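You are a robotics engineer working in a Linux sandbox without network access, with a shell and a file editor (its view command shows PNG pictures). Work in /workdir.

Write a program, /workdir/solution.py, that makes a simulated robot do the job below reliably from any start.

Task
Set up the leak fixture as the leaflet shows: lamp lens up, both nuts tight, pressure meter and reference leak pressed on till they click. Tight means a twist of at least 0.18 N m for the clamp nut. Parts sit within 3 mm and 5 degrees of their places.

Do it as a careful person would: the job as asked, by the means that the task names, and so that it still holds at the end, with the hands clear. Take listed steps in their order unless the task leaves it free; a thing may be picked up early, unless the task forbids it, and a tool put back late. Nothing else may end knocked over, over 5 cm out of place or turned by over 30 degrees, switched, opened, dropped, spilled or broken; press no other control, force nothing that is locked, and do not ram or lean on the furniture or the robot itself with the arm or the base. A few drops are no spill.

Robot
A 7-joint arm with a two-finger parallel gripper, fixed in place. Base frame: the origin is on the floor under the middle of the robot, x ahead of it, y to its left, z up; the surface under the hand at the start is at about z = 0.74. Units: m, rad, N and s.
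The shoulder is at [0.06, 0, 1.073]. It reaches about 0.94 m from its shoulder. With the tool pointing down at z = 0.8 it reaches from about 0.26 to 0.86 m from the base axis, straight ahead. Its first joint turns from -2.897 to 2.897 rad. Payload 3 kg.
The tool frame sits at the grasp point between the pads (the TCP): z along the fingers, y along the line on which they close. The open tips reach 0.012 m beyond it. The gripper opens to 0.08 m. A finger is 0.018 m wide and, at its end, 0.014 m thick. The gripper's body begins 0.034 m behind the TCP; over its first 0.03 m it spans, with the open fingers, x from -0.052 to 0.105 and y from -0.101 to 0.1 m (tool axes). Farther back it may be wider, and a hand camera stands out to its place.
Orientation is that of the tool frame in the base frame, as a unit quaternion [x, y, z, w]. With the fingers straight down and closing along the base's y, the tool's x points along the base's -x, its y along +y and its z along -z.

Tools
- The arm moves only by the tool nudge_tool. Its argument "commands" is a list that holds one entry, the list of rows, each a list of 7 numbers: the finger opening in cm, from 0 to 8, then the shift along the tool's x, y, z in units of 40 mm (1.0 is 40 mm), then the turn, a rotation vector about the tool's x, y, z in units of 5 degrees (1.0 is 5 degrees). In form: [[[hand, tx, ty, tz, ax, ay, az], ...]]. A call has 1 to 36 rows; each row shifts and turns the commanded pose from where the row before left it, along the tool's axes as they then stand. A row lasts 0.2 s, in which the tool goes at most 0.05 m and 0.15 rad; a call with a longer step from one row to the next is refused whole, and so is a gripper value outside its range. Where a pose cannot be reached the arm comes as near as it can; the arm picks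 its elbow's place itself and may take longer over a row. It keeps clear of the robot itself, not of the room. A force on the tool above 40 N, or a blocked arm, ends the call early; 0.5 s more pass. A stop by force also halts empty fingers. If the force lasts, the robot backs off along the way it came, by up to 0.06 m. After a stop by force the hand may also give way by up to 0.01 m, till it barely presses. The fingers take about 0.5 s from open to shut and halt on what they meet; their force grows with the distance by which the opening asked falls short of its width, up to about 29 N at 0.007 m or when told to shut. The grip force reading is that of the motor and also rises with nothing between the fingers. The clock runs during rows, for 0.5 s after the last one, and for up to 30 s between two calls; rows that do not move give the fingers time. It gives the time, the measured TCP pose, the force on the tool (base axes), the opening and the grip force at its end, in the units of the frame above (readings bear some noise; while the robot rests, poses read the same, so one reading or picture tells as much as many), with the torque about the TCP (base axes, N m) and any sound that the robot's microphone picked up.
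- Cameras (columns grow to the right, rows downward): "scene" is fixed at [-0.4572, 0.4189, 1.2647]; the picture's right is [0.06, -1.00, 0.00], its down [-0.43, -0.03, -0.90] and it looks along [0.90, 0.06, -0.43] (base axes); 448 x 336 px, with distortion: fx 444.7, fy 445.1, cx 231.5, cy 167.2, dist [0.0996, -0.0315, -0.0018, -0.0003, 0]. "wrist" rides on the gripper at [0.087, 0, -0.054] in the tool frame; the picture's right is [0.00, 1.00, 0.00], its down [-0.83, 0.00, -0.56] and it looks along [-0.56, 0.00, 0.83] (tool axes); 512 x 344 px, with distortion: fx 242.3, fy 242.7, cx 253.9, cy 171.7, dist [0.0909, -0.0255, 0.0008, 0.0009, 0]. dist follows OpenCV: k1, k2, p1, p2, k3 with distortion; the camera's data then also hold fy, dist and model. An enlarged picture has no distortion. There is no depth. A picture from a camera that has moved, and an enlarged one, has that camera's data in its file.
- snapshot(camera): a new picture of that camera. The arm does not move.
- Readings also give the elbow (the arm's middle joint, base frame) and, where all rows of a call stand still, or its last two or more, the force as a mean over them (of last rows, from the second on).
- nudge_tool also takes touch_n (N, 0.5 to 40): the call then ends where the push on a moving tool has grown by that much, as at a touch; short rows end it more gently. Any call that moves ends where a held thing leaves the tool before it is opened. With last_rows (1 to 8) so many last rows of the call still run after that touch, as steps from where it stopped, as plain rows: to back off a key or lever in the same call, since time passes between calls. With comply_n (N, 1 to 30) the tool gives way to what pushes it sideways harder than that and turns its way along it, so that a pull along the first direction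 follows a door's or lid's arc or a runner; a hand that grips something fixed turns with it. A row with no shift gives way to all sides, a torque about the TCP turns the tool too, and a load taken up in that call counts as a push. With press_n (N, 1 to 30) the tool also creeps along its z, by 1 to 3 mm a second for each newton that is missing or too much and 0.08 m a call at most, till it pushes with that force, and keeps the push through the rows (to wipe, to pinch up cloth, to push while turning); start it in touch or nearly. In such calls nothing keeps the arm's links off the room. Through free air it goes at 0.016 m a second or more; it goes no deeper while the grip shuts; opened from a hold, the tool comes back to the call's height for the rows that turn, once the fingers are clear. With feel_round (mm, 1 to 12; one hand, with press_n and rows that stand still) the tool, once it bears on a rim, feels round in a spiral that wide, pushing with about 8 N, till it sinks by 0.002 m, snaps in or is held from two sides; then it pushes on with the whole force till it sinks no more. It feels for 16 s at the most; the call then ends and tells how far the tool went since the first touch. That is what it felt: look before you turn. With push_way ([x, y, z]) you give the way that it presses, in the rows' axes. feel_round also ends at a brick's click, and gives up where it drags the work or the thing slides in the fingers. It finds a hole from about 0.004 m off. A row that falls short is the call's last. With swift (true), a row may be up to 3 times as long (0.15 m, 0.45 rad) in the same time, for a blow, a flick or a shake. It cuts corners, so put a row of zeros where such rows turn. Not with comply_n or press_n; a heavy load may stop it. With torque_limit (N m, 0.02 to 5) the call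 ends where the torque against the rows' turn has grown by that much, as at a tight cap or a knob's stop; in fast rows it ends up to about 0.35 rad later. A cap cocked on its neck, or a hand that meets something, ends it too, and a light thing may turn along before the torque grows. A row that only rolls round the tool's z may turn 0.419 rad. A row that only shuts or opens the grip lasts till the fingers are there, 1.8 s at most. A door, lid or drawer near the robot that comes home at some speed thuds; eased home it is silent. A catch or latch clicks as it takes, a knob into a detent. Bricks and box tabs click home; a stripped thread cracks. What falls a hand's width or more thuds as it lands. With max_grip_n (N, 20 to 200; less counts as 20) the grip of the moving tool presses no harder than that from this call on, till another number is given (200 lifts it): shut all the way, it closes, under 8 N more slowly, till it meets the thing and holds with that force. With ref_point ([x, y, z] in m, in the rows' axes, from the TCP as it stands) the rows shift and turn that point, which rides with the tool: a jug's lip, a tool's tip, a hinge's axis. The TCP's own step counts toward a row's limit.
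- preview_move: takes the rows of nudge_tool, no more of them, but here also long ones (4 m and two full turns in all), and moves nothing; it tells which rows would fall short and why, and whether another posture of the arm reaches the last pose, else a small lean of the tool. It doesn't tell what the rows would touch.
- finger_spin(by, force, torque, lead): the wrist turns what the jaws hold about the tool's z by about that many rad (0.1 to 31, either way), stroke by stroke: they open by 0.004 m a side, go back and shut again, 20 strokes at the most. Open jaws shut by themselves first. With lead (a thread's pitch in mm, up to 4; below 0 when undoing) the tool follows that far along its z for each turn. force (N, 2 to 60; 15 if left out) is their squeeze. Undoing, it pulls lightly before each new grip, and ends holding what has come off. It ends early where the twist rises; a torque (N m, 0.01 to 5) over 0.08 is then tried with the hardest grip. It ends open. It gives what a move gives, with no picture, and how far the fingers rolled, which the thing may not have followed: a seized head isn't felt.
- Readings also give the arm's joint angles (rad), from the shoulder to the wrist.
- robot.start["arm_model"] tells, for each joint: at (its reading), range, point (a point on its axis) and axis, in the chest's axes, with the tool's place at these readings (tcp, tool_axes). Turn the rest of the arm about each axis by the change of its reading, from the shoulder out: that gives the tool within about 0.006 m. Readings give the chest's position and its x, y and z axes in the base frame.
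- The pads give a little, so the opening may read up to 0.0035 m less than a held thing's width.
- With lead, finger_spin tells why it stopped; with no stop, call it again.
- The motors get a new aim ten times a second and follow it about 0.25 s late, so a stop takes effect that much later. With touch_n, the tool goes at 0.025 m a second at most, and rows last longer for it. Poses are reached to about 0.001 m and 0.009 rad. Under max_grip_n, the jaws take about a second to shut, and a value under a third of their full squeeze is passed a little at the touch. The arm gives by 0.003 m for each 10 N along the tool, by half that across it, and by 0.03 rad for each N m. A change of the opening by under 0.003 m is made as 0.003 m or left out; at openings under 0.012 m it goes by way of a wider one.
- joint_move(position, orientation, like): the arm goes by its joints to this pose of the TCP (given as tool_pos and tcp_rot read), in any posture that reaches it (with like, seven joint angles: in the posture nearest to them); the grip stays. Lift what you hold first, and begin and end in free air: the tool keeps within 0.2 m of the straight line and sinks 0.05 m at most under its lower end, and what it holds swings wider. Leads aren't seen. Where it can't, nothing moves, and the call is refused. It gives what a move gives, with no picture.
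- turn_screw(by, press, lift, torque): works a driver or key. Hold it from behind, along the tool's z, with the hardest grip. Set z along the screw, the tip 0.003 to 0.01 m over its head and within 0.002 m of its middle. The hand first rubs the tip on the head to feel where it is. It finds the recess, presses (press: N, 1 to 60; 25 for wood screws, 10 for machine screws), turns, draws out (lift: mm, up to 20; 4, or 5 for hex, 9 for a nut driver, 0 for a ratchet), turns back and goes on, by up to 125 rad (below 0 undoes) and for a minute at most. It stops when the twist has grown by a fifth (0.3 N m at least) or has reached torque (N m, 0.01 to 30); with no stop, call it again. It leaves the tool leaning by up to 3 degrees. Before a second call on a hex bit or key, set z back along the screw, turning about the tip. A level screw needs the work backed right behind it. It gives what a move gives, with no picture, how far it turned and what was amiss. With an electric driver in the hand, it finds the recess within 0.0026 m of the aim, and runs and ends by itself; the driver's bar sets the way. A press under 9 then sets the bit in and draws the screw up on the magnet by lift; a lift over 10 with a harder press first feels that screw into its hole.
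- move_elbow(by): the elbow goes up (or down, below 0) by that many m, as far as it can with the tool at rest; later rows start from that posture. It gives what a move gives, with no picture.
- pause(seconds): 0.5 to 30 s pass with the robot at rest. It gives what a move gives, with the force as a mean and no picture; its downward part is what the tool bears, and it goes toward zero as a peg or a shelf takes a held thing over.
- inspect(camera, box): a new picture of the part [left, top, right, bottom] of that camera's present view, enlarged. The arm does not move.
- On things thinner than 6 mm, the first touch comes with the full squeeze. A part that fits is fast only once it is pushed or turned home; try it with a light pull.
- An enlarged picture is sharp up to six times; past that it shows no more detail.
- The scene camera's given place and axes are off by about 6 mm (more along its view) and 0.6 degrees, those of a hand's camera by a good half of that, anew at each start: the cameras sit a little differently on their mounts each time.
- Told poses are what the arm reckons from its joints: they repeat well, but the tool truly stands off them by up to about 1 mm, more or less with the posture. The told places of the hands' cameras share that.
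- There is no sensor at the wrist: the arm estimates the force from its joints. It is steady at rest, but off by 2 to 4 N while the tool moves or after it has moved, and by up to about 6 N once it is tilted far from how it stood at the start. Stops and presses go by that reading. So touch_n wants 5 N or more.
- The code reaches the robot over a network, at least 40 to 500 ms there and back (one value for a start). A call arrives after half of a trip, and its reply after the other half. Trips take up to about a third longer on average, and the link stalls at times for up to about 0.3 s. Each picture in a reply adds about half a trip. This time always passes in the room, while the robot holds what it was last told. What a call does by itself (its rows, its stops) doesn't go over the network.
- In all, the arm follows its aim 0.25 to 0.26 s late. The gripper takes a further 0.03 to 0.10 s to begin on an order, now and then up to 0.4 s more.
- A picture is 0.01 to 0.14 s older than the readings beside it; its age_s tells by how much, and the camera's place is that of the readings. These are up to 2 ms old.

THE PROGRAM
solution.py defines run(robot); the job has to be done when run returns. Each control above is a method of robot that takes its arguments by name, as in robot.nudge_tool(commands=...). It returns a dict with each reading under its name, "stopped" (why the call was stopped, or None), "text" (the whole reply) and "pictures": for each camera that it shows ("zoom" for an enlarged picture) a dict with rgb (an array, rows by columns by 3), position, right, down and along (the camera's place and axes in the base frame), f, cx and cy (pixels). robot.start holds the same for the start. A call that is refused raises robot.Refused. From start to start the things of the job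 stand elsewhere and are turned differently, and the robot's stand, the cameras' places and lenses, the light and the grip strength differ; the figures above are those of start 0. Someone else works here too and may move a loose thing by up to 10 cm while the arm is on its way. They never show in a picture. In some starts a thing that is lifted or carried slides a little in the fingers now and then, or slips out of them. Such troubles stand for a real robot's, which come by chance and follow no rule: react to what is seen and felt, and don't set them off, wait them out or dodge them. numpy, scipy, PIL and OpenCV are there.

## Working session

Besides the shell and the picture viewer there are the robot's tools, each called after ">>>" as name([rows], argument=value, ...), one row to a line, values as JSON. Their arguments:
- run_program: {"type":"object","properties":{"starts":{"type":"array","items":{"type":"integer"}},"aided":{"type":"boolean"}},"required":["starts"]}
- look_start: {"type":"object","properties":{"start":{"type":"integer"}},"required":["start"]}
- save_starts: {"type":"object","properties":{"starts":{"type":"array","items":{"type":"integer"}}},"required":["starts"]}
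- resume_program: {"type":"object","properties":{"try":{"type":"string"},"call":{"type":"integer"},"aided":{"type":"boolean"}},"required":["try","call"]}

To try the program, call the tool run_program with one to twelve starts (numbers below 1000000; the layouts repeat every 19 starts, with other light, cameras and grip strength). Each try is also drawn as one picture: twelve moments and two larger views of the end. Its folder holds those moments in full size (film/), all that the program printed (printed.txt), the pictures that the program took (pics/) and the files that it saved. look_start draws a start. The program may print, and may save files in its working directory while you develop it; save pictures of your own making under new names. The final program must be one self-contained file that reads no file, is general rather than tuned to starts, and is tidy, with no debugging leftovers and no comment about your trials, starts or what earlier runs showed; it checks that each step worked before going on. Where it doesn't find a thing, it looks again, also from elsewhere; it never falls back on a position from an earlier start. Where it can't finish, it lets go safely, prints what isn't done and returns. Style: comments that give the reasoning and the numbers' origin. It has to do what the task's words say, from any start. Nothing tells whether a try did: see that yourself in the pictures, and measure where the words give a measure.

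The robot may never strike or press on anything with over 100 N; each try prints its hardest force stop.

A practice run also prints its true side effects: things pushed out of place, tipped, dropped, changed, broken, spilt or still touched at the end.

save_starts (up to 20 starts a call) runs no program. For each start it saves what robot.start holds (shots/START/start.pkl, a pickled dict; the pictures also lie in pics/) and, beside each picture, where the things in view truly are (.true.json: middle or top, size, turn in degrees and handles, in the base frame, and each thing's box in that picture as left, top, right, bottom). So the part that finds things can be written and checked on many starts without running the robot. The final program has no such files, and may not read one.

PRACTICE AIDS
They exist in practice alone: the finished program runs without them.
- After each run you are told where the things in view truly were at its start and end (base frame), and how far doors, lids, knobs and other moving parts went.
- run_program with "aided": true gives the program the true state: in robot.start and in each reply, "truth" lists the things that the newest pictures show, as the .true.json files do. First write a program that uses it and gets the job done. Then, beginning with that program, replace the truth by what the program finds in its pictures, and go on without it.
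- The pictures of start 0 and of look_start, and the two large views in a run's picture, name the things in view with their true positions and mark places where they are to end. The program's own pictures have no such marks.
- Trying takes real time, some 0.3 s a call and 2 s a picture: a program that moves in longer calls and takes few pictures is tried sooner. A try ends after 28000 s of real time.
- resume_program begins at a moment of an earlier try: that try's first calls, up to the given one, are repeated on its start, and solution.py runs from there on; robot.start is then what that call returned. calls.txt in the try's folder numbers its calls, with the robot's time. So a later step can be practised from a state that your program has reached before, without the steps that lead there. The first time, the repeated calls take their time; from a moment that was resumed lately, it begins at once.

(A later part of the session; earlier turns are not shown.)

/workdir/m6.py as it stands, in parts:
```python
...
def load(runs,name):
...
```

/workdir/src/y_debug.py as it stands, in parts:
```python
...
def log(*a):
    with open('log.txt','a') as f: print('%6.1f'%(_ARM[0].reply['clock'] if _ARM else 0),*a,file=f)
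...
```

View /workdir/runs/047_start62/film.png

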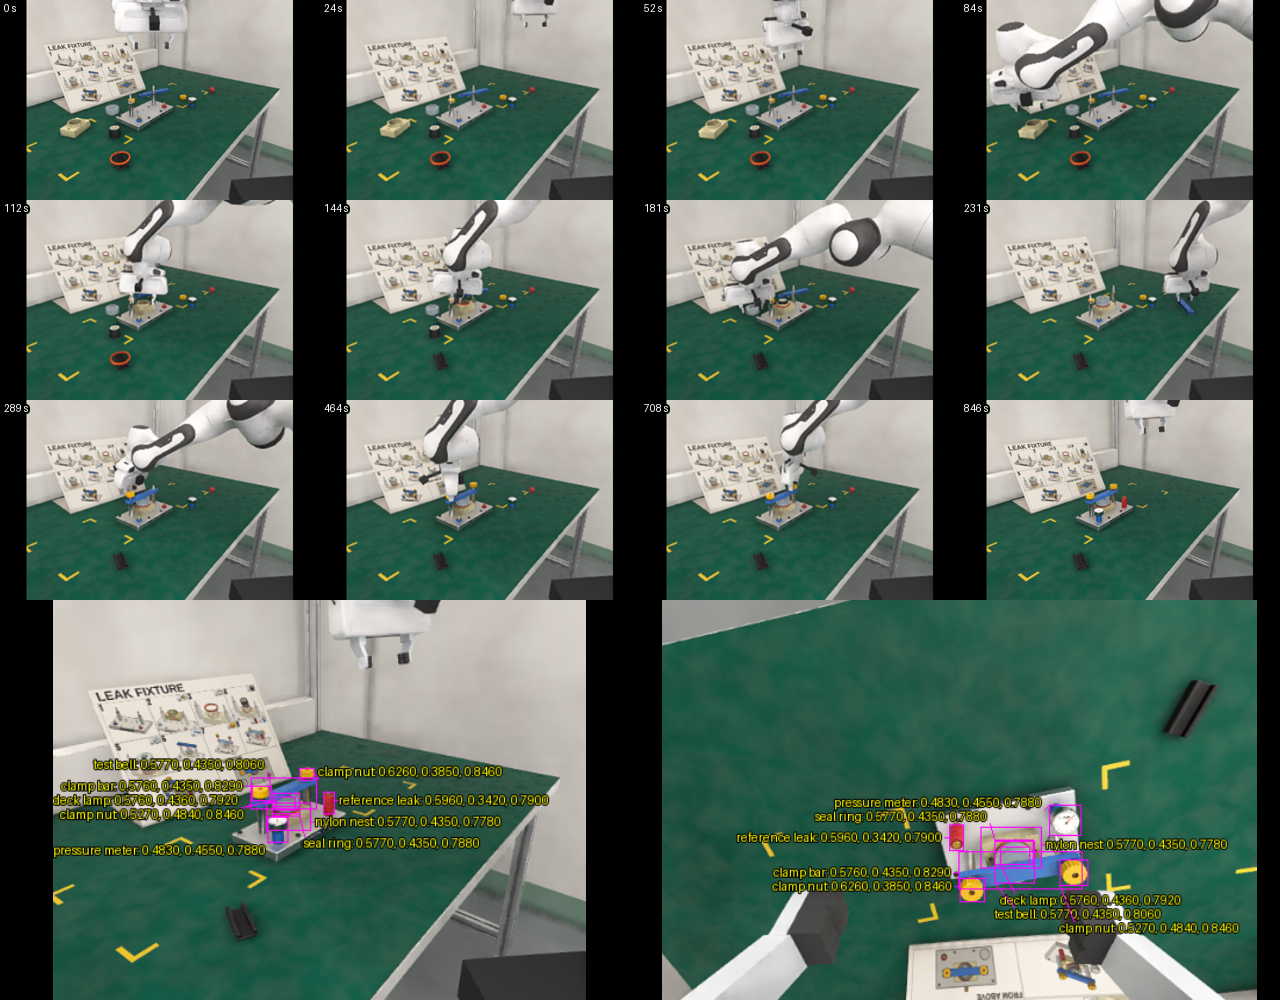

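```bash
cd /workdir && for s in 57 58 59 60 61 62 63 64 65 66 67 68; do echo -n "$s: $(grep -cE 'heard.*(snap|click)' runs/047_start$s/log.txt) "; done; echo; grep -h -oE 'heard[^|]*' runs/047_*/log.txt | sed -E 's/[0-9.]+//g' | sort | uniq -c; echo 57; grep -v spun runs/047_start57/dbg.txt | cut -c1-120 | awk '$1>215' ; echo 67;  grep -v spun runs/047_start67/dbg.txt | cut -c1-120 | awk '$1>70 && $1<330'
```

```text
57: 2 58: 2 59: 2 60: 2 61: 2 62: 2 63: 2 64: 2 65: 2 66: 2 67: 2 68: 2 
     24 heard: snap
57
 217.6 PLACED nut [ 0.3 -0.2 -1.   0.1 -0.1  0. ] 0.0
 219.8 plan nut True (15, 0) 0 7 r 821
 225.7 gauge nut [1.  0.9 0.7 0.  0.  0.3] 1.0
 232.0 closed 31.1 34.7 [0.8 1.1 1. ]
 237.7 fixture [ 0.51 -0.15  0.32  0.04  0.05  0.01] 0.89
 243.6 in [-0.4  0.3  0.3  0.  -0.1  2.2] [-3.2  0.   9. ]
 247.7 PLACED nut [ 0.2 -0.1  0.3  0.1  0.2  1.3] 1.0
 247.7 plan nut False (0, 180) 0 71 r 790
 251.0 gauge nut [ 0.1  0.9 -0.2  0.1 -0.  14. ] 0.93
 256.9 closed 30.4 35.0 [1.  1.  1.9]
 258.2 hold 1.0 [-0.6 -1.1  1.  -3.8  0.3  0.1]
 258.2 aside 40
 282.7 plan nut True (0, 0) 0 0 r 701
 287.2 gauge nut [ 0.8  0.7 -0.1  0.   0.   0.1] 1.0
 293.1 closed 30.4 35.3 [0.7 0.8 2.2]
 298.6 fixture [ 0.12 -0.64 -0.2  -0.13 -0.04  0.03] 0.94
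 304.4 in [0.3 0.2 0.  0.3 0.3 0.6] [-3.6 -2.7  9. ]
 309.0 PLACED nut [-0.1  0.  -0.2  0.   0.4  0.3] 1.0
 311.6 fixture [-0.06  0.34  0.13  0.14  0.09 -0.02] 0.93
 507.9 elbow [ 0.634  0.639  0.372  1.663 -0.274  0.89  -1.239]
 512.0 fixture [ 0.04 -0.1  -0.16 -0.13 -0.06  0.02] 0.93
 750.7 fixture [-0.26  0.26  0.17  0.07  0.1   0.  ] 0.99
 804.1 plan pressure meter True (-15, 0) 0 8 r 567
 809.9 gauge pressure meter [-0.4 -0.5 -1.3  0.   0.   0. ] 0.8
 816.2 closed 36.7 34.7 [ 0.5  0.  -0.6]
 819.9 TROUBLE it slipped out of the fingers
 823.9 plan pressure meter True (-15, 0) 0 9 r 566
 829.6 gauge pressure meter [ 0.7  0.4 -0.2  0.   0.   0. ] 0.84
 835.4 closed 36.7 35.1 [ 0.4  0.6 -0.2]
 848.9 fixture [-0.45 -0.17 -0.07 -0.03  0.06  0.08] 0.7
 854.0 in [-0.7 -0.3  1.2 -0.3  0.3 -0.7] [ 2.  -0.7 13.2]
 856.2 pressed [ 0.8 -2.6 22.9] True
 860.5 PLACED pressure meter [-0.4 -0.4  1.9 -0.4 -0.6  0. ] 0.86
 860.5 plan reference leak False (0, 0) 0 1 r 631
 868.3 gauge reference leak [ 1.4 -0.6  0.4 -0.1 -0.  -0. ] 0.95
 874.1 closed 20.6 35.3 [1.  0.1 0.9]
 875.5 aside 91
 890.2 gauge reference leak [-0.2  4.  -0.3 -0.1 -0.  -0. ] 0.95
 890.2 plan reference leak True (25, 180) 0 19 r 621
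 901.5 gauge reference leak [ 0.5  0.4  0.1  0.2 -0.   0. ] 0.89
 907.4 closed 19.6 34.6 [-1.4  1.4 -0.8]
 926.4 fixture [-0.67 -0.57  0.55 -0.03  0.25 -0.  ] 0.89
 932.6 in [0.3 0.7 0.8 0.4 0.  0. ] [-4.5 -0.5 12.2]
 934.9 pressed [-6.3 -1.6 22.2] True
 938.9 PLACED reference leak [-0.   0.2 -0.4 -0.1 -0.4 -0. ] 0.93
67
  75.7 gauge seal ring [ 4.5 -1.4  0.6  0.   0.   0. ] 1.0
  85.8 closed 4.4 17.6 [-2.2 -0.2  1.8]
  93.5 fixture [ 0.05 -0.39  0.04 -0.04 -0.04 -0.08] 0.87
 102.3 hook 7.5 [-0.7 -0.8 11.1 -7.4  0.2  0.3]
 106.6 PLACED seal ring [-0.5 -0.2  0.5 -0.  -0.2 -0. ] 0.92
 106.6 plan lamp False (25, 0) 0 160 r 606
 113.2 gauge lamp [-6.7 -0.1  0.2  0.   0.   0. ] 0.71
 120.0 closed 41.5 28.9 [-2.4 -1.6  0.1]
 121.3 hold 0.55 [ 0. -0.  0. -0. -0. -0.]
 121.3 TROUBLE it sits badly in the fingers
 121.3 aside 101
 132.1 hold 0.55 [ 0.  0. -0. -0.  0. -0.]
 142.4 elbow [ 1.778  0.679 -0.443  2.016 -1.154  0.733 -0.714]
 149.2 plan lamp False (30, 180) 0 16 r 599
 157.7 gauge lamp [ -2.    0.3  33.9 178.2   0.   -0. ] 0.87
 157.7 TROUBLE it has to be taken another way
 160.5 plan lamp False (-50, 0) 0 26 r 599
 164.2 gauge lamp [ 1.7  0.8 -1.7 -0.   0.   0. ] 0.92
 170.3 closed 41.3 28.7 [0.4 0.  2. ]
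 171.6 aside 3
 173.8 elbow [ 1.758  0.726 -0.405  2.004 -1.127  0.672 -0.698]
 181.7 hold 0.77 [ 0.1 -0.3 -0.4  0.1 -0.3 -0.1]
 193.6 plan lamp True (0, 0) 0 3 r 600
 198.8 elbow [ 0.784  0.187  0.421  1.981 -0.077  1.203  0.052]
 201.1 gauge lamp [ 1.9  0.5 -0.2  0.   0.   0. ] 1.0
 207.9 closed 41.1 28.5 [0.2 0.2 0.5]
 215.9 fixture [-0.18  0.13 -0.   -0.07  0.05  0.05] 0.91
 225.8 in [-0.9  0.6  2.  -0.   0.4  0.1] [-3.9 -1.3  9.5]
 230.4 PLACED lamp [-1.2  0.4  1.2  0.1  0.1  0.1] 1.0
 230.4 plan bell True (0, 0) 0 6 r 552
 235.7 gauge bell [ 2.8  0.4 -0.5  0.   0.   0. ] 0.91
 242.5 closed 57.1 29.3 [-0.9 -0.7  1.4]
 249.3 fixture [ 0.13 -0.06 -0.22  0.04 -0.03 -0.06] 0.75
 255.1 in [ 0.5  0.1  1.3  0.  -0.2  0.2] [-3.8 -2.7 11.1]
 259.8 PLACED bell [-0.2  0.2  1.   0.1  0.2  0. ] 0.84
 259.8 plan bar True (15, 0) 0 14 r 816
 265.0 gauge bar [ 1.1 -2.3  1.7  0.   0.  -0.3] 0.92
 271.3 closed 23.8 28.7 [-1.2  0.9  1.1]
 279.2 fixture [ 0.39  0.34  0.02  0.04 -0.04  0.28] 0.81
 289.7 in [ 0.1  0.4  0.9  0.2 -0.2  0.1] [-3.7 -2.3  9.5]
 294.7 PLACED bar [-0.5 -0.   0.8  0.2 -0.4  0.2] 0.86
 294.7 plan nut True (0, 0) 0 0 r 656
 299.4 gauge nut [ 1.  -0.8  1.2  0.   0.  -0.5] 1.0
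 306.1 closed 31.3 28.7 [-2.1  0.5  1.9]
 313.4 fixture [-1.08 -0.05  0.18 -0.03  0.14 -0.19] 0.93
 318.4 in [ 0.1 -0.2 -0.6 -0.1  0.6  0.4] [-4.2 -3.5  9.5]
 323.1 PLACED nut [ 0.1 -0.1 -0.5 -0.1  0.6  0.4] 1.0
 323.1 plan nut True (15, 0) 0 5 r 801
 327.3 gauge nut [ 2.7 -1.7  1.1  0.   0.  -0.1] 0.98
```

```bash
cd /workdir && echo 62; grep -v spun runs/047_start62/dbg.txt | cut -c1-120 | awk '$1<135 || $1>760' ; echo 60;  grep -v spun runs/047_start60/dbg.txt | cut -c1-120 | awk '$1<90'
```

```text
62
   2.4 fixture [-0.79  1.22 -1.66  0.    0.    0.08] 0.93
  23.6 plan nest True (15, 20) 0 16 r 802
  35.4 gauge nest [-2.  -1.4 -1.   0.   0.   0. ] 0.89
  41.2 closed 49.3 40.9 [ 0.9 -2.   0.1]
  42.4 hold 0.66 [ 0.3  0.7 -1.5  0.3 -1.2 -0.2]
  44.5 TROUBLE it slipped out of the fingers
  49.4 PLACED nest [-0.   1.1 -1.1  0.9  0.6 -0.7] 0.0
  51.7 plan nest True (15, 30) 0 17 r 802
  58.9 gauge nest [-1.  -1.4 -0.8  0.   0.   0.1] 0.89
  64.8 closed 49.0 40.8 [-0.2 -1.7  0. ]
  66.2 TROUBLE it slipped out of the fingers
  71.3 PLACED nest [-0.9 -0.8 -2.   0.7 -0.1 -0.9] 0.0
  73.6 plan nest True (-15, 30) 0 19 r 802
  83.7 gauge nest [-0.7 -1.1 -1.4  0.   0.   0.1] 1.0
  89.5 closed 49.0 41.6 [ 0.7 -2.8 -0.4]
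 104.4 fixture [ 1.69  0.73 -0.59  0.1   0.26  0.08] 0.97
 109.1 in [ 0.7  0.1  0.4 -0.  -0.1 -0.1] [-1.7 -3.2 10.8]
 113.5 PLACED nest [ 0.6  0.2  0.4 -0.1 -0.  -0.1] 0.96
 113.5 plan seal ring True (1, 0, 12.0) 0.0 11 r 557
 121.6 gauge seal ring [ 1.   1.3 -1.5  0.   0.   0. ] 0.95
 129.9 closed 4.1 41.2 [ 0.8 -0.6 -0.2]
 767.9 fixture [-0.44 -0.41  0.17 -0.06 -0.16 -0.06] 0.74
 775.3 in [-0.3 -0.7  1.1 -0.4  0.2 -0.1] [-0.1 -2.9 11.7]
 777.5 pressed [-2.2 -6.4 24.3] True
 781.5 PLACED pressure meter [-0.5  0.2  1.7 -0.2 -0.2 -0. ] 0.88
 781.5 plan reference leak True (25, 180) 0 14 r 735
 791.8 gauge reference leak [-0.2  1.5 -1.8 -0.   0.  -0. ] 0.98
 797.0 closed 20.7 41.2 [ 0.5 -2.7  1.1]
 801.1 TROUBLE it slipped out of the fingers
 805.1 plan reference leak True (-15, 0) 0 13 r 753
 811.8 gauge reference leak [ 0.6 -0.5 -0.2  0.   0.  -0. ] 0.92
 817.0 closed 20.1 41.1 [ 1. -1.  1.]
 829.6 fixture [ 0.43 -1.09 -0.57  0.04 -0.15  0.09] 0.73
 835.1 in [-0.1  0.3  0.1  0.1 -0.2  0.3] [-4.2 -5.  12.4]
 838.7 PLACED reference leak [0.3 0.2 0.  0.2 0.1 0. ] 0.89
60
   3.2 fixture [ 0.78  2.57 -4.35  0.    0.    0.08] 0.82
  21.3 elbow [ 1.084  0.326 -0.536  1.578  0.154  1.492 -0.11 ]
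  37.1 elbow [ 0.527  0.316 -0.454  1.576  0.126  1.491 -0.087]
  40.2 plan nest True (0, 140) 0 2 r 674
  51.0 gauge nest [ 0.3 -2.4 -0.4  0.   0.   0.1] 0.94
  55.4 TROUBLE it is not between the fingers
  57.4 plan nest True (0, 40) 0 3 r 676
  61.4 gauge nest [-12.6  -1.4  -1.6   0.    0.    5. ] 0.0
  61.4 TROUBLE it is not where it was
  70.4 plan nest True (0, 140) 0 2 r 704
  74.1 gauge nest [-0.6 -1.4  0.4  0.   0.   0. ] 0.93
  81.2 closed 49.3 42.9 [1.6 1.  2.2]
  82.4 hold 0.74 [-0.4 -0.   0.1 -0.   0.7  0.4]
  87.6 hold 0.71 [-0.2 -0.1  0.1 -0.1 -0.2  0. ]
  87.6 fixture [ 1.49  0.99  1.25  0.01 -0.07  0.05] 0.92
```

```bash
cd /workdir && grep -h identify runs/047_start67/log.txt | grep lamp | cut -c1-220; echo; for s in 57 58 59 60 61 62 63 64 65 66 68; do grep -h identify runs/047_start$s/log.txt | grep "'lamp', 180" | cut -c1-200 | head -2; done; cat show.py; python3 - <<'EOF'
import pickle
F=pickle.load(open('/workdir/runs/047_start67/log.pkl','rb'))['fits']
for i,f in enumerate(F):
    if 'lamp' in str(f['outline']): print(i,round(f['clock'],1),round(float(f['score']),2),(f['pose'][:3,3]).round(),f['pose'][2,2].round(1),end=' | ')
EOF
```

```text
   6.9 identify [('lamp', 90, 0.41), ('bell', 0, 0.97), ('bell', 90, 0.38), ('bell', 180, 0.51), ('pressure meter', 71, 0.3)] [387.4 443.9 739.1   0.    0.   -0. ]
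   6.9 identify [('lamp', 0, 0.37), ('lamp', 90, 0.37), ('lamp', 180, 0.6)] [242.8 577.9 736.3   0.    0.    0. ]
 149.2 identify [('lamp', 90, 0.73), ('lamp', 180, 0.3)] [279.6 557.7 736.5   0.    0.   -1.4]
 193.6 identify [('lamp', 0, 0.99), ('lamp', 180, 0.32), ('pressure meter', 0, 0.36)] [283.4 556.3 738.6   0.    0.   -0. ]

   6.8 identify [('lamp', 0, 0.33), ('lamp', 90, 0.33), ('lamp', 180, 0.5)] [133.5 657.3 739.2   0.    0.    0. ]
   6.8 identify [('lamp', 180, 0.33), ('bell', 0, 0.94), ('bell', 180, 0.49), ('pressure meter', 71, 0.39)] [454.7 702.5 738.9   0.    0.    0. ]
   5.5 identify [('lamp', 90, 0.31), ('lamp', 180, 0.35), ('bell', 0, 0.97), ('bell', 90, 0.42), ('bell', 180, 0.5), ('pressure meter', 71, 0.3)] [455.8 701.7 741.6   0.    0.   -0. ]
   5.0 identify [('lamp', 0, 0.96), ('lamp', 180, 0.88), ('pressure meter', 0, 0.31)] [572.5 579.4 739.2   0.    0.   -0. ]
   6.1 identify [('lamp', 0, 0.98), ('lamp', 180, 0.83), ('pressure meter', 0, 0.31), ('pressure meter', 71, 0.45)] [635.4 524.7 739.7   0.    0.   -0. ]
   5.4 identify [('lamp', 0, 0.95), ('lamp', 180, 0.86)] [679.9 496.7 737.5   0.    0.   -0. ]
   4.9 identify [('lamp', 90, 0.35), ('lamp', 180, 0.41), ('bell', 0, 0.96), ('bell', 90, 0.34), ('bell', 180, 0.52), ('pressure meter', 71, 0.33)] [608.8 566.9 740.3   0.    0.    0. ]
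   6.8 identify [('lamp', 90, 0.31), ('lamp', 180, 0.31), ('bell', 0, 0.99), ('bell', 90, 0.34), ('bell', 180, 0.5), ('pressure meter', 71, 0.32)] [569.  651.2 738.9   0.    0.   -0. ]
   6.8 identify [('lamp', 0, 0.9), ('lamp', 180, 0.31)] [445.2 700.5 738.7   0.    0.   -0. ]
   7.9 identify [('lamp', 90, 0.38), ('lamp', 180, 0.33), ('bell', 0, 0.93), ('bell', 90, 0.4), ('bell', 180, 0.53), ('pressure meter', 71, 0.35)] [468.6 495.4 740.4   0.    0.   -0. ]
   5.9 identify [('lamp', 180, 0.3), ('pressure meter', 0, 0.91), ('pressure meter', 71, 0.43)] [550.8 248.9 738.9   0.    0.    0. ]
   5.9 identify [('lamp', 90, 0.31), ('lamp', 180, 0.37), ('bell', 0, 0.97), ('bell', 90, 0.43), ('bell', 180, 0.49), ('pressure meter', 71, 0.35)] [615.3 534.8 739.2   0.    0.    0. ]
   5.0 identify [('lamp', 180, 0.33), ('pressure meter', 0, 0.98), ('pressure meter', 71, 0.42)] [516.5 330.5 740.6   0.    0.   -0. ]
   5.0 identify [('lamp', 0, 0.88), ('lamp', 180, 0.84)] [319.3 743.1 740.8   0.    0.   -0. ]
   5.9 identify [('lamp', 0, 0.89), ('lamp', 90, 0.52), ('lamp', 180, 0.59)] [ -2.8 773.2 740.6   0.    0.   -0. ]
   5.9 identify [('lamp', 180, 0.38), ('bell', 0, 0.96), ('bell', 90, 0.32), ('bell', 180, 0.45), ('pressure meter', 71, 0.33)] [ 75.5 839.9 740.1   0.    0.   -0. ]
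import sys
exec(open('/workdir/off.py').read())
run=sys.argv[1];L=pickle.load(open(f'/workdir/runs/{run}/log.pkl','rb'));Fs=L['fits']
if len(sys.argv)==2:
    print(' | '.join(f"{i} {f['clock']} {(f['outline'] or f['name']).replace('_outline','')} {f['score']:.2f}" for i,f in enumerate(Fs)))
else:
    ims=[];idx=[int(a) for a in sys.argv[2].split(',')];k=float(sys.argv[3]) if len(sys.argv)>3 else 1;n=int(sys.argv[4]) if len(sys.argv)>4 else 3
    for i in idx:
        f=Fs[i];p=unpack(f['p']);im=overlay(p,globals().get(f['outline']) if f['outline'] else None,f['pose'],k);cv2.putText(im,f"{i} {f['score']:.2f}",(4,16),0,.5,(255,255,0),1);ims.append(im)
    save('/workdir/tmp/a.png',tile(ims,n))
4 6.9 0.14 [552. 160. 736.] 1.0 | 5 6.9 0.27 [537. 144. 758.] 0.0 | 6 6.9 0.27 [571. 151. 758.] 0.0 | 7 6.9 0.0 [552. 159. 771.] -1.0 | 15 6.9 0.23 [388. 450. 737.] 1.0 | 16 6.9 0.41 [386. 436. 758.] 0.0 | 17 6.9 0.17 [408. 462. 758.] 0.0 | 18 6.9 0.22 [380. 442. 771.] -1.0 | 26 6.9 0.37 [246. 574. 737.] 1.0 | 27 6.9 0.37 [259. 563. 757.] 0.0 | 28 6.9 0.17 [234. 587. 758.] 0.0 | 29 6.9 0.6 [243. 578. 770.] -1.0 | 84 113.2 0.71 [249. 578. 770.] -1.0 | 85 118.0 0.45 [249. 577. 770.] -1.0 | 86 121.3 0.4 [249. 577. 785.] -1.0 | 87 121.3 0.4 [249. 574. 786.] -1.0 | 88 132.1 0.37 [268. 556. 814.] -0.2 | 89 132.1 0.43 [268. 556. 816.] -0.2 | 90 149.2 0.0 [-15. 478. 737.] 1.0 | 91 149.2 0.0 [-27. 470. 758.] 0.0 | 92 149.2 0.0 [-52. 493. 758.] 0.0 | 93 149.2 0.0 [-27. 482. 771.] -1.0 | 101 149.2 0.12 [278. 556. 736.] 1.0 | 102 149.2 0.73 [263. 558. 758.] 0.0 | 103 149.2 0.65 [296. 558. 757.] 0.0 | 104 149.2 0.3 [281. 556. 771.] -1.0 | 112 157.7 0.28 [262. 557. 760.] 0.0 | 113 157.7 0.87 [296. 558. 760.] 0.0 | 114 164.2 0.92 [298. 557. 758.] 0.0 | 115 164.2 0.92 [264. 556. 758.] 0.0 | 116 168.8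 0.74 [298. 557. 758.] 0.0 | 117 171.6 0.87 [298. 556. 772.] 0.0 | 118 181.7 0.77 [287. 554. 789.] 1.0 | 119 181.7 0.77 [287. 554. 790.] 1.0 | 120 193.6 0.0 [-17. 478. 737.] 1.0 | 121 193.6 0.0 [-29. 472. 758.] 0.0 | 122 193.6 0.0 [-54. 495. 758.] 0.0 | 123 193.6 0.0 [-33. 468. 771.] -1.0 | 131 193.6 0.99 [283. 556. 739.] 1.0 | 132 193.6 0.0 [301. 547. 758.] 0.0 | 133 193.6 0.0 [269. 559. 758.] 0.0 | 134 193.6 0.32 [280. 555. 771.] -1.0 | 142 201.1 1.0 [285. 557. 738.] 1.0 | 143 205.8 0.95 [286. 558. 738.] 1.0 | 144 209.2 0.93 [286. 558. 750.] 1.0 | 145 215.9 0.95 [612. 398. 810.] 1.0 | 147 225.8 0.86 [610. 399. 775.] 1.0 | 148 230.4 0.99 [610. 399. 774.] 1.0 | 149 230.4 1.0 [610. 399. 774.] 1.0 | 
```

```bash
cd /workdir && python3 show.py 047_start67 26,29,84,85,86,113,117,131,148 1 3
```

```text
(no output)
```

View /workdir/tmp/a.png

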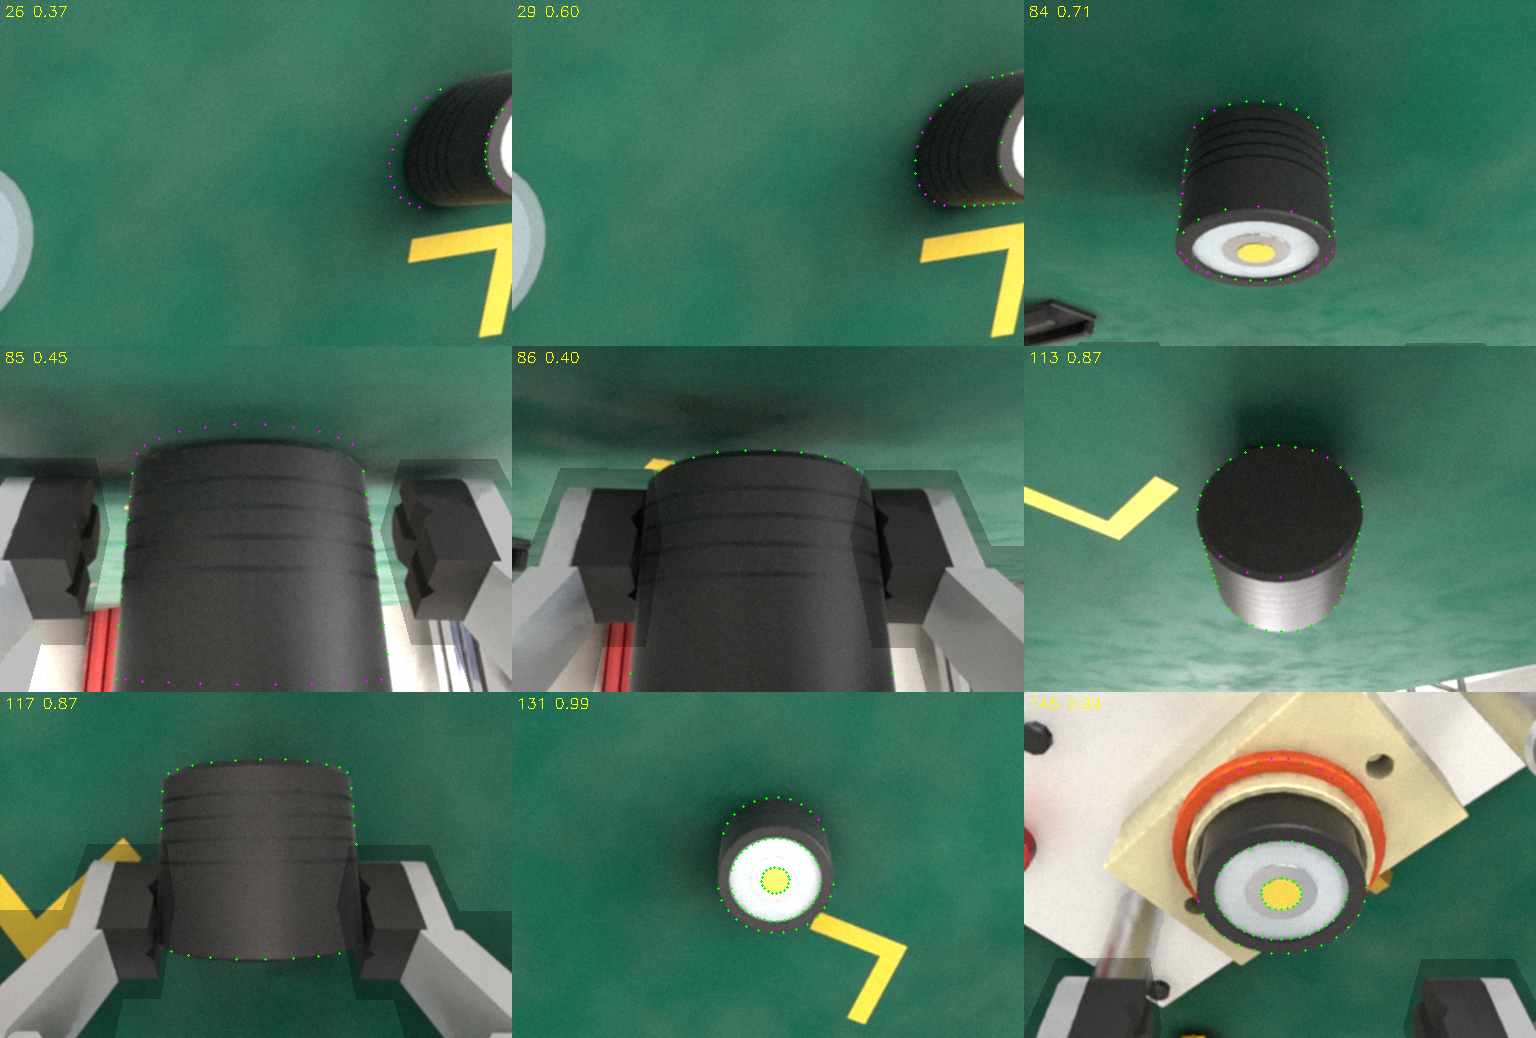

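```bash
cd /workdir && grep -B3 -A4 'fixture.* 0.37' runs/047_start57/dbg.txt | cut -c1-130; cat src/c_fit.py; python3 - <<'EOF'
import pickle
for run in ('047_start57','047_start67','047_start66'):
    F=pickle.load(open(f'/workdir/runs/{run}/log.pkl','rb'))['fits']
    print(run,[(i,round(f['clock']),round(float(f['score']),2)) for i,f in enumerate(F) if 'fixture' in str(f['outline']) and f['score']<.73])
EOF
```

```text
 167.5 elbow [ 0.607  0.62   0.229  1.838  0.133  0.564 -1.121]
 171.8 gauge bar [ 0.7 -0.7 -1.1  0.   0.  -0.2] 1.0
 177.6 closed 23.8 34.5 [-0.3  1.2  0.9]
 184.9 fixture [-0.    0.94 -0.27  0.01  0.04  0.15] 0.37
 191.2 hold 0.71 [-0.5  0.1  0.2 -0.8 -0.3  0.2]
 191.2 in [ 1.4 -0.   0.8  0.8 -0.2  0. ] [-0.9 -0.3 11. ]
 196.2 PLACED bar [-0.2  0.3  0.5  0.4 -0.3  0.4] 0.86
 196.2 plan nut True (15, 0) 0 6 r 823


# ---------------------------------------------------------------------------
# Pictures, and fitting outlines to them.
# ---------------------------------------------------------------------------

def box_corners(box):
    return np.array(list(itertools.product(*np.transpose(box))), float)


def camera_pose(data):
    pose = shift(*(1000 * np.array(data['position'])))
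    pose[:3, :3] = Rotation.from_matrix(np.stack([data['right'], data['down'], data['along']], 1)).as_matrix()
    return pose


def edge_strength(slope, colour):
    return np.where(colour.any(-1), -np.sum(slope * colour, -1), np.linalg.norm(slope, axis=-1) / np.sqrt(3))


class Picture:
    """An enlarged picture: those have no distortion, so a pinhole describes them."""

    def __init__(self, data, tool=None, opening=None):
        self.rgb = data['rgb'].astype(np.float32)
        self.f, self.centre = data['f'], np.array([data['cx'], data['cy']])
        self.told = self.camera = camera_pose(data)
        self.tool, self.opening = tool, opening
        self.clear = np.ones(self.rgb.shape[:2], np.uint8)

    def correct(self, mount, margin):
        """Allow for how the camera truly sits on its mount, and blank out the fingers."""
        self.camera = self.told @ mount
        self.clear[:] = 1
        for low, high in finger_boxes(self.opening, self.opening):
            self.blank(apply(self.tool, box_corners([low - margin, high + margin])))

    def blank(self, corners):
        """Leave out what a convex solid covers."""
        cv2.fillConvexPoly(self.clear, cv2.convexHull(self.project(corners).clip(-2e4, 2e4).round().astype(np.int32)), 0)

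    def without(self, solids):
        """A copy that leaves out what these convex solids cover."""
        other = copy.copy(self)
        other.clear = self.clear.copy()
        for corners in solids:
            other.blank(corners)
        return other

    def pixels(self, local):
        return local[..., :2] / np.maximum(local[..., 2:], 1.0) * self.f + self.centre

    def project(self, points):
        return self.pixels(apply(inv(self.camera), points))

    def on_level(self, pixels, z):
        """Where the rays through these pixels meet a level plane."""
        flat = (np.asarray(pixels, float) - self.centre) / self.f
        rays = np.concatenate([flat, np.ones(flat.shape[:-1] + (1,))], -1) @ self.camera[:3, :3].T
        return self.camera[:3, 3] + rays * (z - self.camera[2, 3]) / np.minimum(rays[..., 2:], -1e-3)

    def shows(self, pixels, border=3):
        rows, columns = self.clear.shape
        u, v = np.moveaxis(np.round(np.clip(pixels, -1, 1e4)).astype(int), -1, 0)
        inside = (u >= border) & (u < columns - border) & (v >= border) & (v < rows - border)
        return inside & (self.clear[v.clip(0, rows - 1), u.clip(0, columns - 1)] > 0)

    def trace(self, rows, view):
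        """An outline's pixels, the way it runs there and its outward normals; `view` is its pose in the camera."""
        points, tangents, outward, _ = np.split(rows, 4, axis=1)
        pixels = self.pixels(apply(view, points))
        along = unit(self.pixels(apply(view, points + 0.1 * tangents)) - pixels)
        normals = along[:, ::-1] * [1, -1]
        normals *= np.sign(np.sum(normals * (self.pixels(apply(view, points + 0.1 * outward)) - pixels), 1))[:, None]
        return pixels, along, normals

    def edges(self, outline, view, reach):
        """Look across each point of an outline, up to `reach` mm, for the picture's edge.

        Gives the points in view, their pixels, normals and offsets to the edge, whether
        there is one, and pixels per mm.
        """
        rows = outline(inv(view)[:3, 3])
        rows = rows[self.shows(self.pixels(apply(view, rows[:, :3])))]
        if not len(rows):
            return None
        points, colour = rows[:, :3], rows[:, 9:]
        pixels, along, normals = self.trace(rows, view)
        scale = self.f / np.median(apply(view, points)[:, 2])
        span = max(reach * scale, 1.5)
        offsets = np.arange(-np.ceil(span) - 3, np.ceil(span) + 3.1, 0.5)
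        strips = (pixels[:, None, None] + offsets[:, None, None] * normals[:, None, None]
                  + np.array([-1.0, 0.0, 1.0])[:, None] * along[:, None, None]).astype(np.float32)
        strip = cv2.remap(self.rgb, strips.reshape(len(rows), -1, 2), None, cv2.INTER_CUBIC,
                          borderMode=cv2.BORDER_REPLICATE).reshape(len(rows), -1, 3, 3).mean(2)
        slope = 2 * gaussian_filter1d(strip, 1.5, axis=1, order=1)  # grey levels per pixel
        strength = edge_strength(slope, colour[:, None])
        inner = strength[:, 1:-1]
        peaks = (inner >= strength[:, :-2]) & (inner > strength[:, 2:]) & (np.abs(offsets[1:-1]) <= span)
        peaks &= (inner > 3.0) & self.shows(strips[:, 1:-1, 1], 1)  # grain alone makes slopes of 1 to 2
        merit = np.where(peaks, np.sqrt(np.abs(inner)) * np.exp(-0.5 * (offsets[1:-1] / span) ** 2), 0)
        best, each = np.argmax(merit, 1) + 1, np.arange(len(rows))
        before, at, after = (strength[each, best + k] for k in (-1, 0, 1))
        offset = offsets[best] + 0.25 * (before - after) / np.minimum(before - 2 * at + after, -1e-6)
        return points, pixels, normals, offset, peaks.any(1), scale


def solve(outline, pictures, views, slack, reaches):
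    """Find the unknowns that lay an outline on the pictures' edges.

    `views(x)` gives the thing's pose in each camera; `slack` is how far each unknown may
    be from zero. Returns them with the share of the outline that lies on edges.
    """
    slack = np.array(slack, float)
    free = np.flatnonzero(slack)
    x = np.zeros(len(slack))

    def match(reach):
        found = [(k, p.edges(outline, view, reach)) for k, (p, view) in enumerate(zip(pictures, views(x)))]
        return [(k, *edges) for k, edges in found if edges is not None]

    def misses(matches, x):
        poses = views(x)
        return np.concatenate([(np.sum((pictures[k].pixels(apply(poses[k], points)) - pixels) * normals, 1)
                                - offset)[hit] / scale for k, points, pixels, normals, offset, hit, scale in matches])

    for reach in reaches:
        matches = match(reach)
        if sum(m[5].sum() for m in matches) < 10:
            return x, 0.0
        spread = max(reach / 4, 0.4 / max(m[6] for m in matches))
        miss = misses(matches, x)
        slopes = np.stack([(misses(matches, x + 0.01 * np.eye(len(x))[k]) - miss) / 0.01 for k in free], 1)
        change = np.zeros(len(free))
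        for _ in range(5):  # Cauchy weights, so that hidden stretches and foreign edges don't pull
            weight = 1 / (spread ** 2 + (miss + slopes @ change) ** 2) / 4
            change = -np.linalg.solve(slopes.T @ (slopes * weight[:, None]) + np.diag(slack[free] ** -2),
                                      slopes.T @ (miss * weight) + x[free] / slack[free] ** 2)
        x[free] += change
    matches = match(0.6)
    close = [hit & (np.abs(offset) < max(1.0, 0.35 * scale)) for *_, offset, hit, scale in matches]
    return x, sum(c.sum() for c in close) / max(sum(len(c) for c in close), 30)


def fit(outline, pictures, pose, slack, reach=3.0, about=None):
    """Refine a pose by shifts and turns in the frame `about` (level axes at its origin if left out)."""
    about = shift(*pose[:3, 3]) if about is None else about
    own = inv(about) @ pose
    cameras = [inv(p.camera) @ about for p in pictures]
    reaches = [reach, reach, reach / 2, min(reach / 2, 1.0), 0.6, 0.6]
    x, score = solve(outline, pictures, lambda x: [c @ step(x) @ own for c in cameras], slack, reaches)
    return about @ step(x) @ own, score


def best_of(fits):
    return max(fits, key=lambda entry: entry[1])


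def search(outline, pictures, poses, shifts, blur=1.2):
    """Of these poses, each moved by each of these shifts, the one that lays the outline best on edges."""
    sums, counts, sizes = np.zeros((3, len(poses), len(shifts)))
    for picture in pictures:
        camera = inv(picture.camera)
        sigma = max(0.7, blur * picture.f / max((camera @ poses[0])[2, 3], 30.0))
        # Scaled so that a sharp step of 40 grey levels makes a slope of 1.
        slopes = np.stack(np.gradient(cv2.GaussianBlur(picture.rgb, (0, 0), sigma), axis=(1, 0)), 2) * sigma / 16
        for k, pose in enumerate(poses):
            view = camera @ pose
            rows = outline(inv(view)[:3, 3])
            normals = picture.trace(rows, view)[2].astype(np.float32)
            pixels = picture.pixels(apply(view, rows[:, :3]) + (shifts @ camera[:3, :3].T)[:, None])
            seen = picture.shows(pixels, 1)
            u, v = np.moveaxis(np.where(seen[..., None], pixels.round(), 0).astype(int), -1, 0)
            strength = edge_strength(np.einsum('snkc,nk->snc', slopes[v, u], normals), rows[:, 9:])
            sums[k] += np.sum(np.tanh(strength.clip(0)) * seen, 1)
            counts[k] += seen.sum(1)
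            sizes[k] += len(rows)
    scores = sums / np.maximum(counts, 0.6 * sizes)  # hiding most of the outline must not pay
    k, j = np.unravel_index(scores.argmax(), scores.shape)
    return shift(*shifts[j]) @ poses[k]


def grid(reach, spacing, first=(1, 0, 0), second=(0, 1, 0)):
    """Shifts on a grid in the plane of two directions, up to `reach` from zero."""
    steps = np.arange(-(reach // spacing), reach // spacing + 1) * spacing
    pairs = np.array([pair for pair in itertools.product(steps, steps) if np.hypot(*pair) <= reach])
    return pairs @ np.array([first, second], float)
047_start57 [(133, 185, 0.37), (195, 849, 0.7)]
047_start67 [(0, 3, 0.72), (205, 820, 0.62)]
047_start66 [(120, 170, 0.71), (155, 653, 0.72)]
```

```bash
cd /workdir && python3 show.py 047_start57 132,133,134,135,195 1 3; cp tmp/a.png tmp/b.png;  python3 show.py 047_start67 205 1 3; python3 -c "
import cv2,numpy as np
a=cv2.imread('tmp/b.png');b=cv2.imread('tmp/a.png');a[-344:,1024:1536]=b[:344,:512];cv2.imwrite('tmp/a.png',a)"
```

```text
(no output)
```

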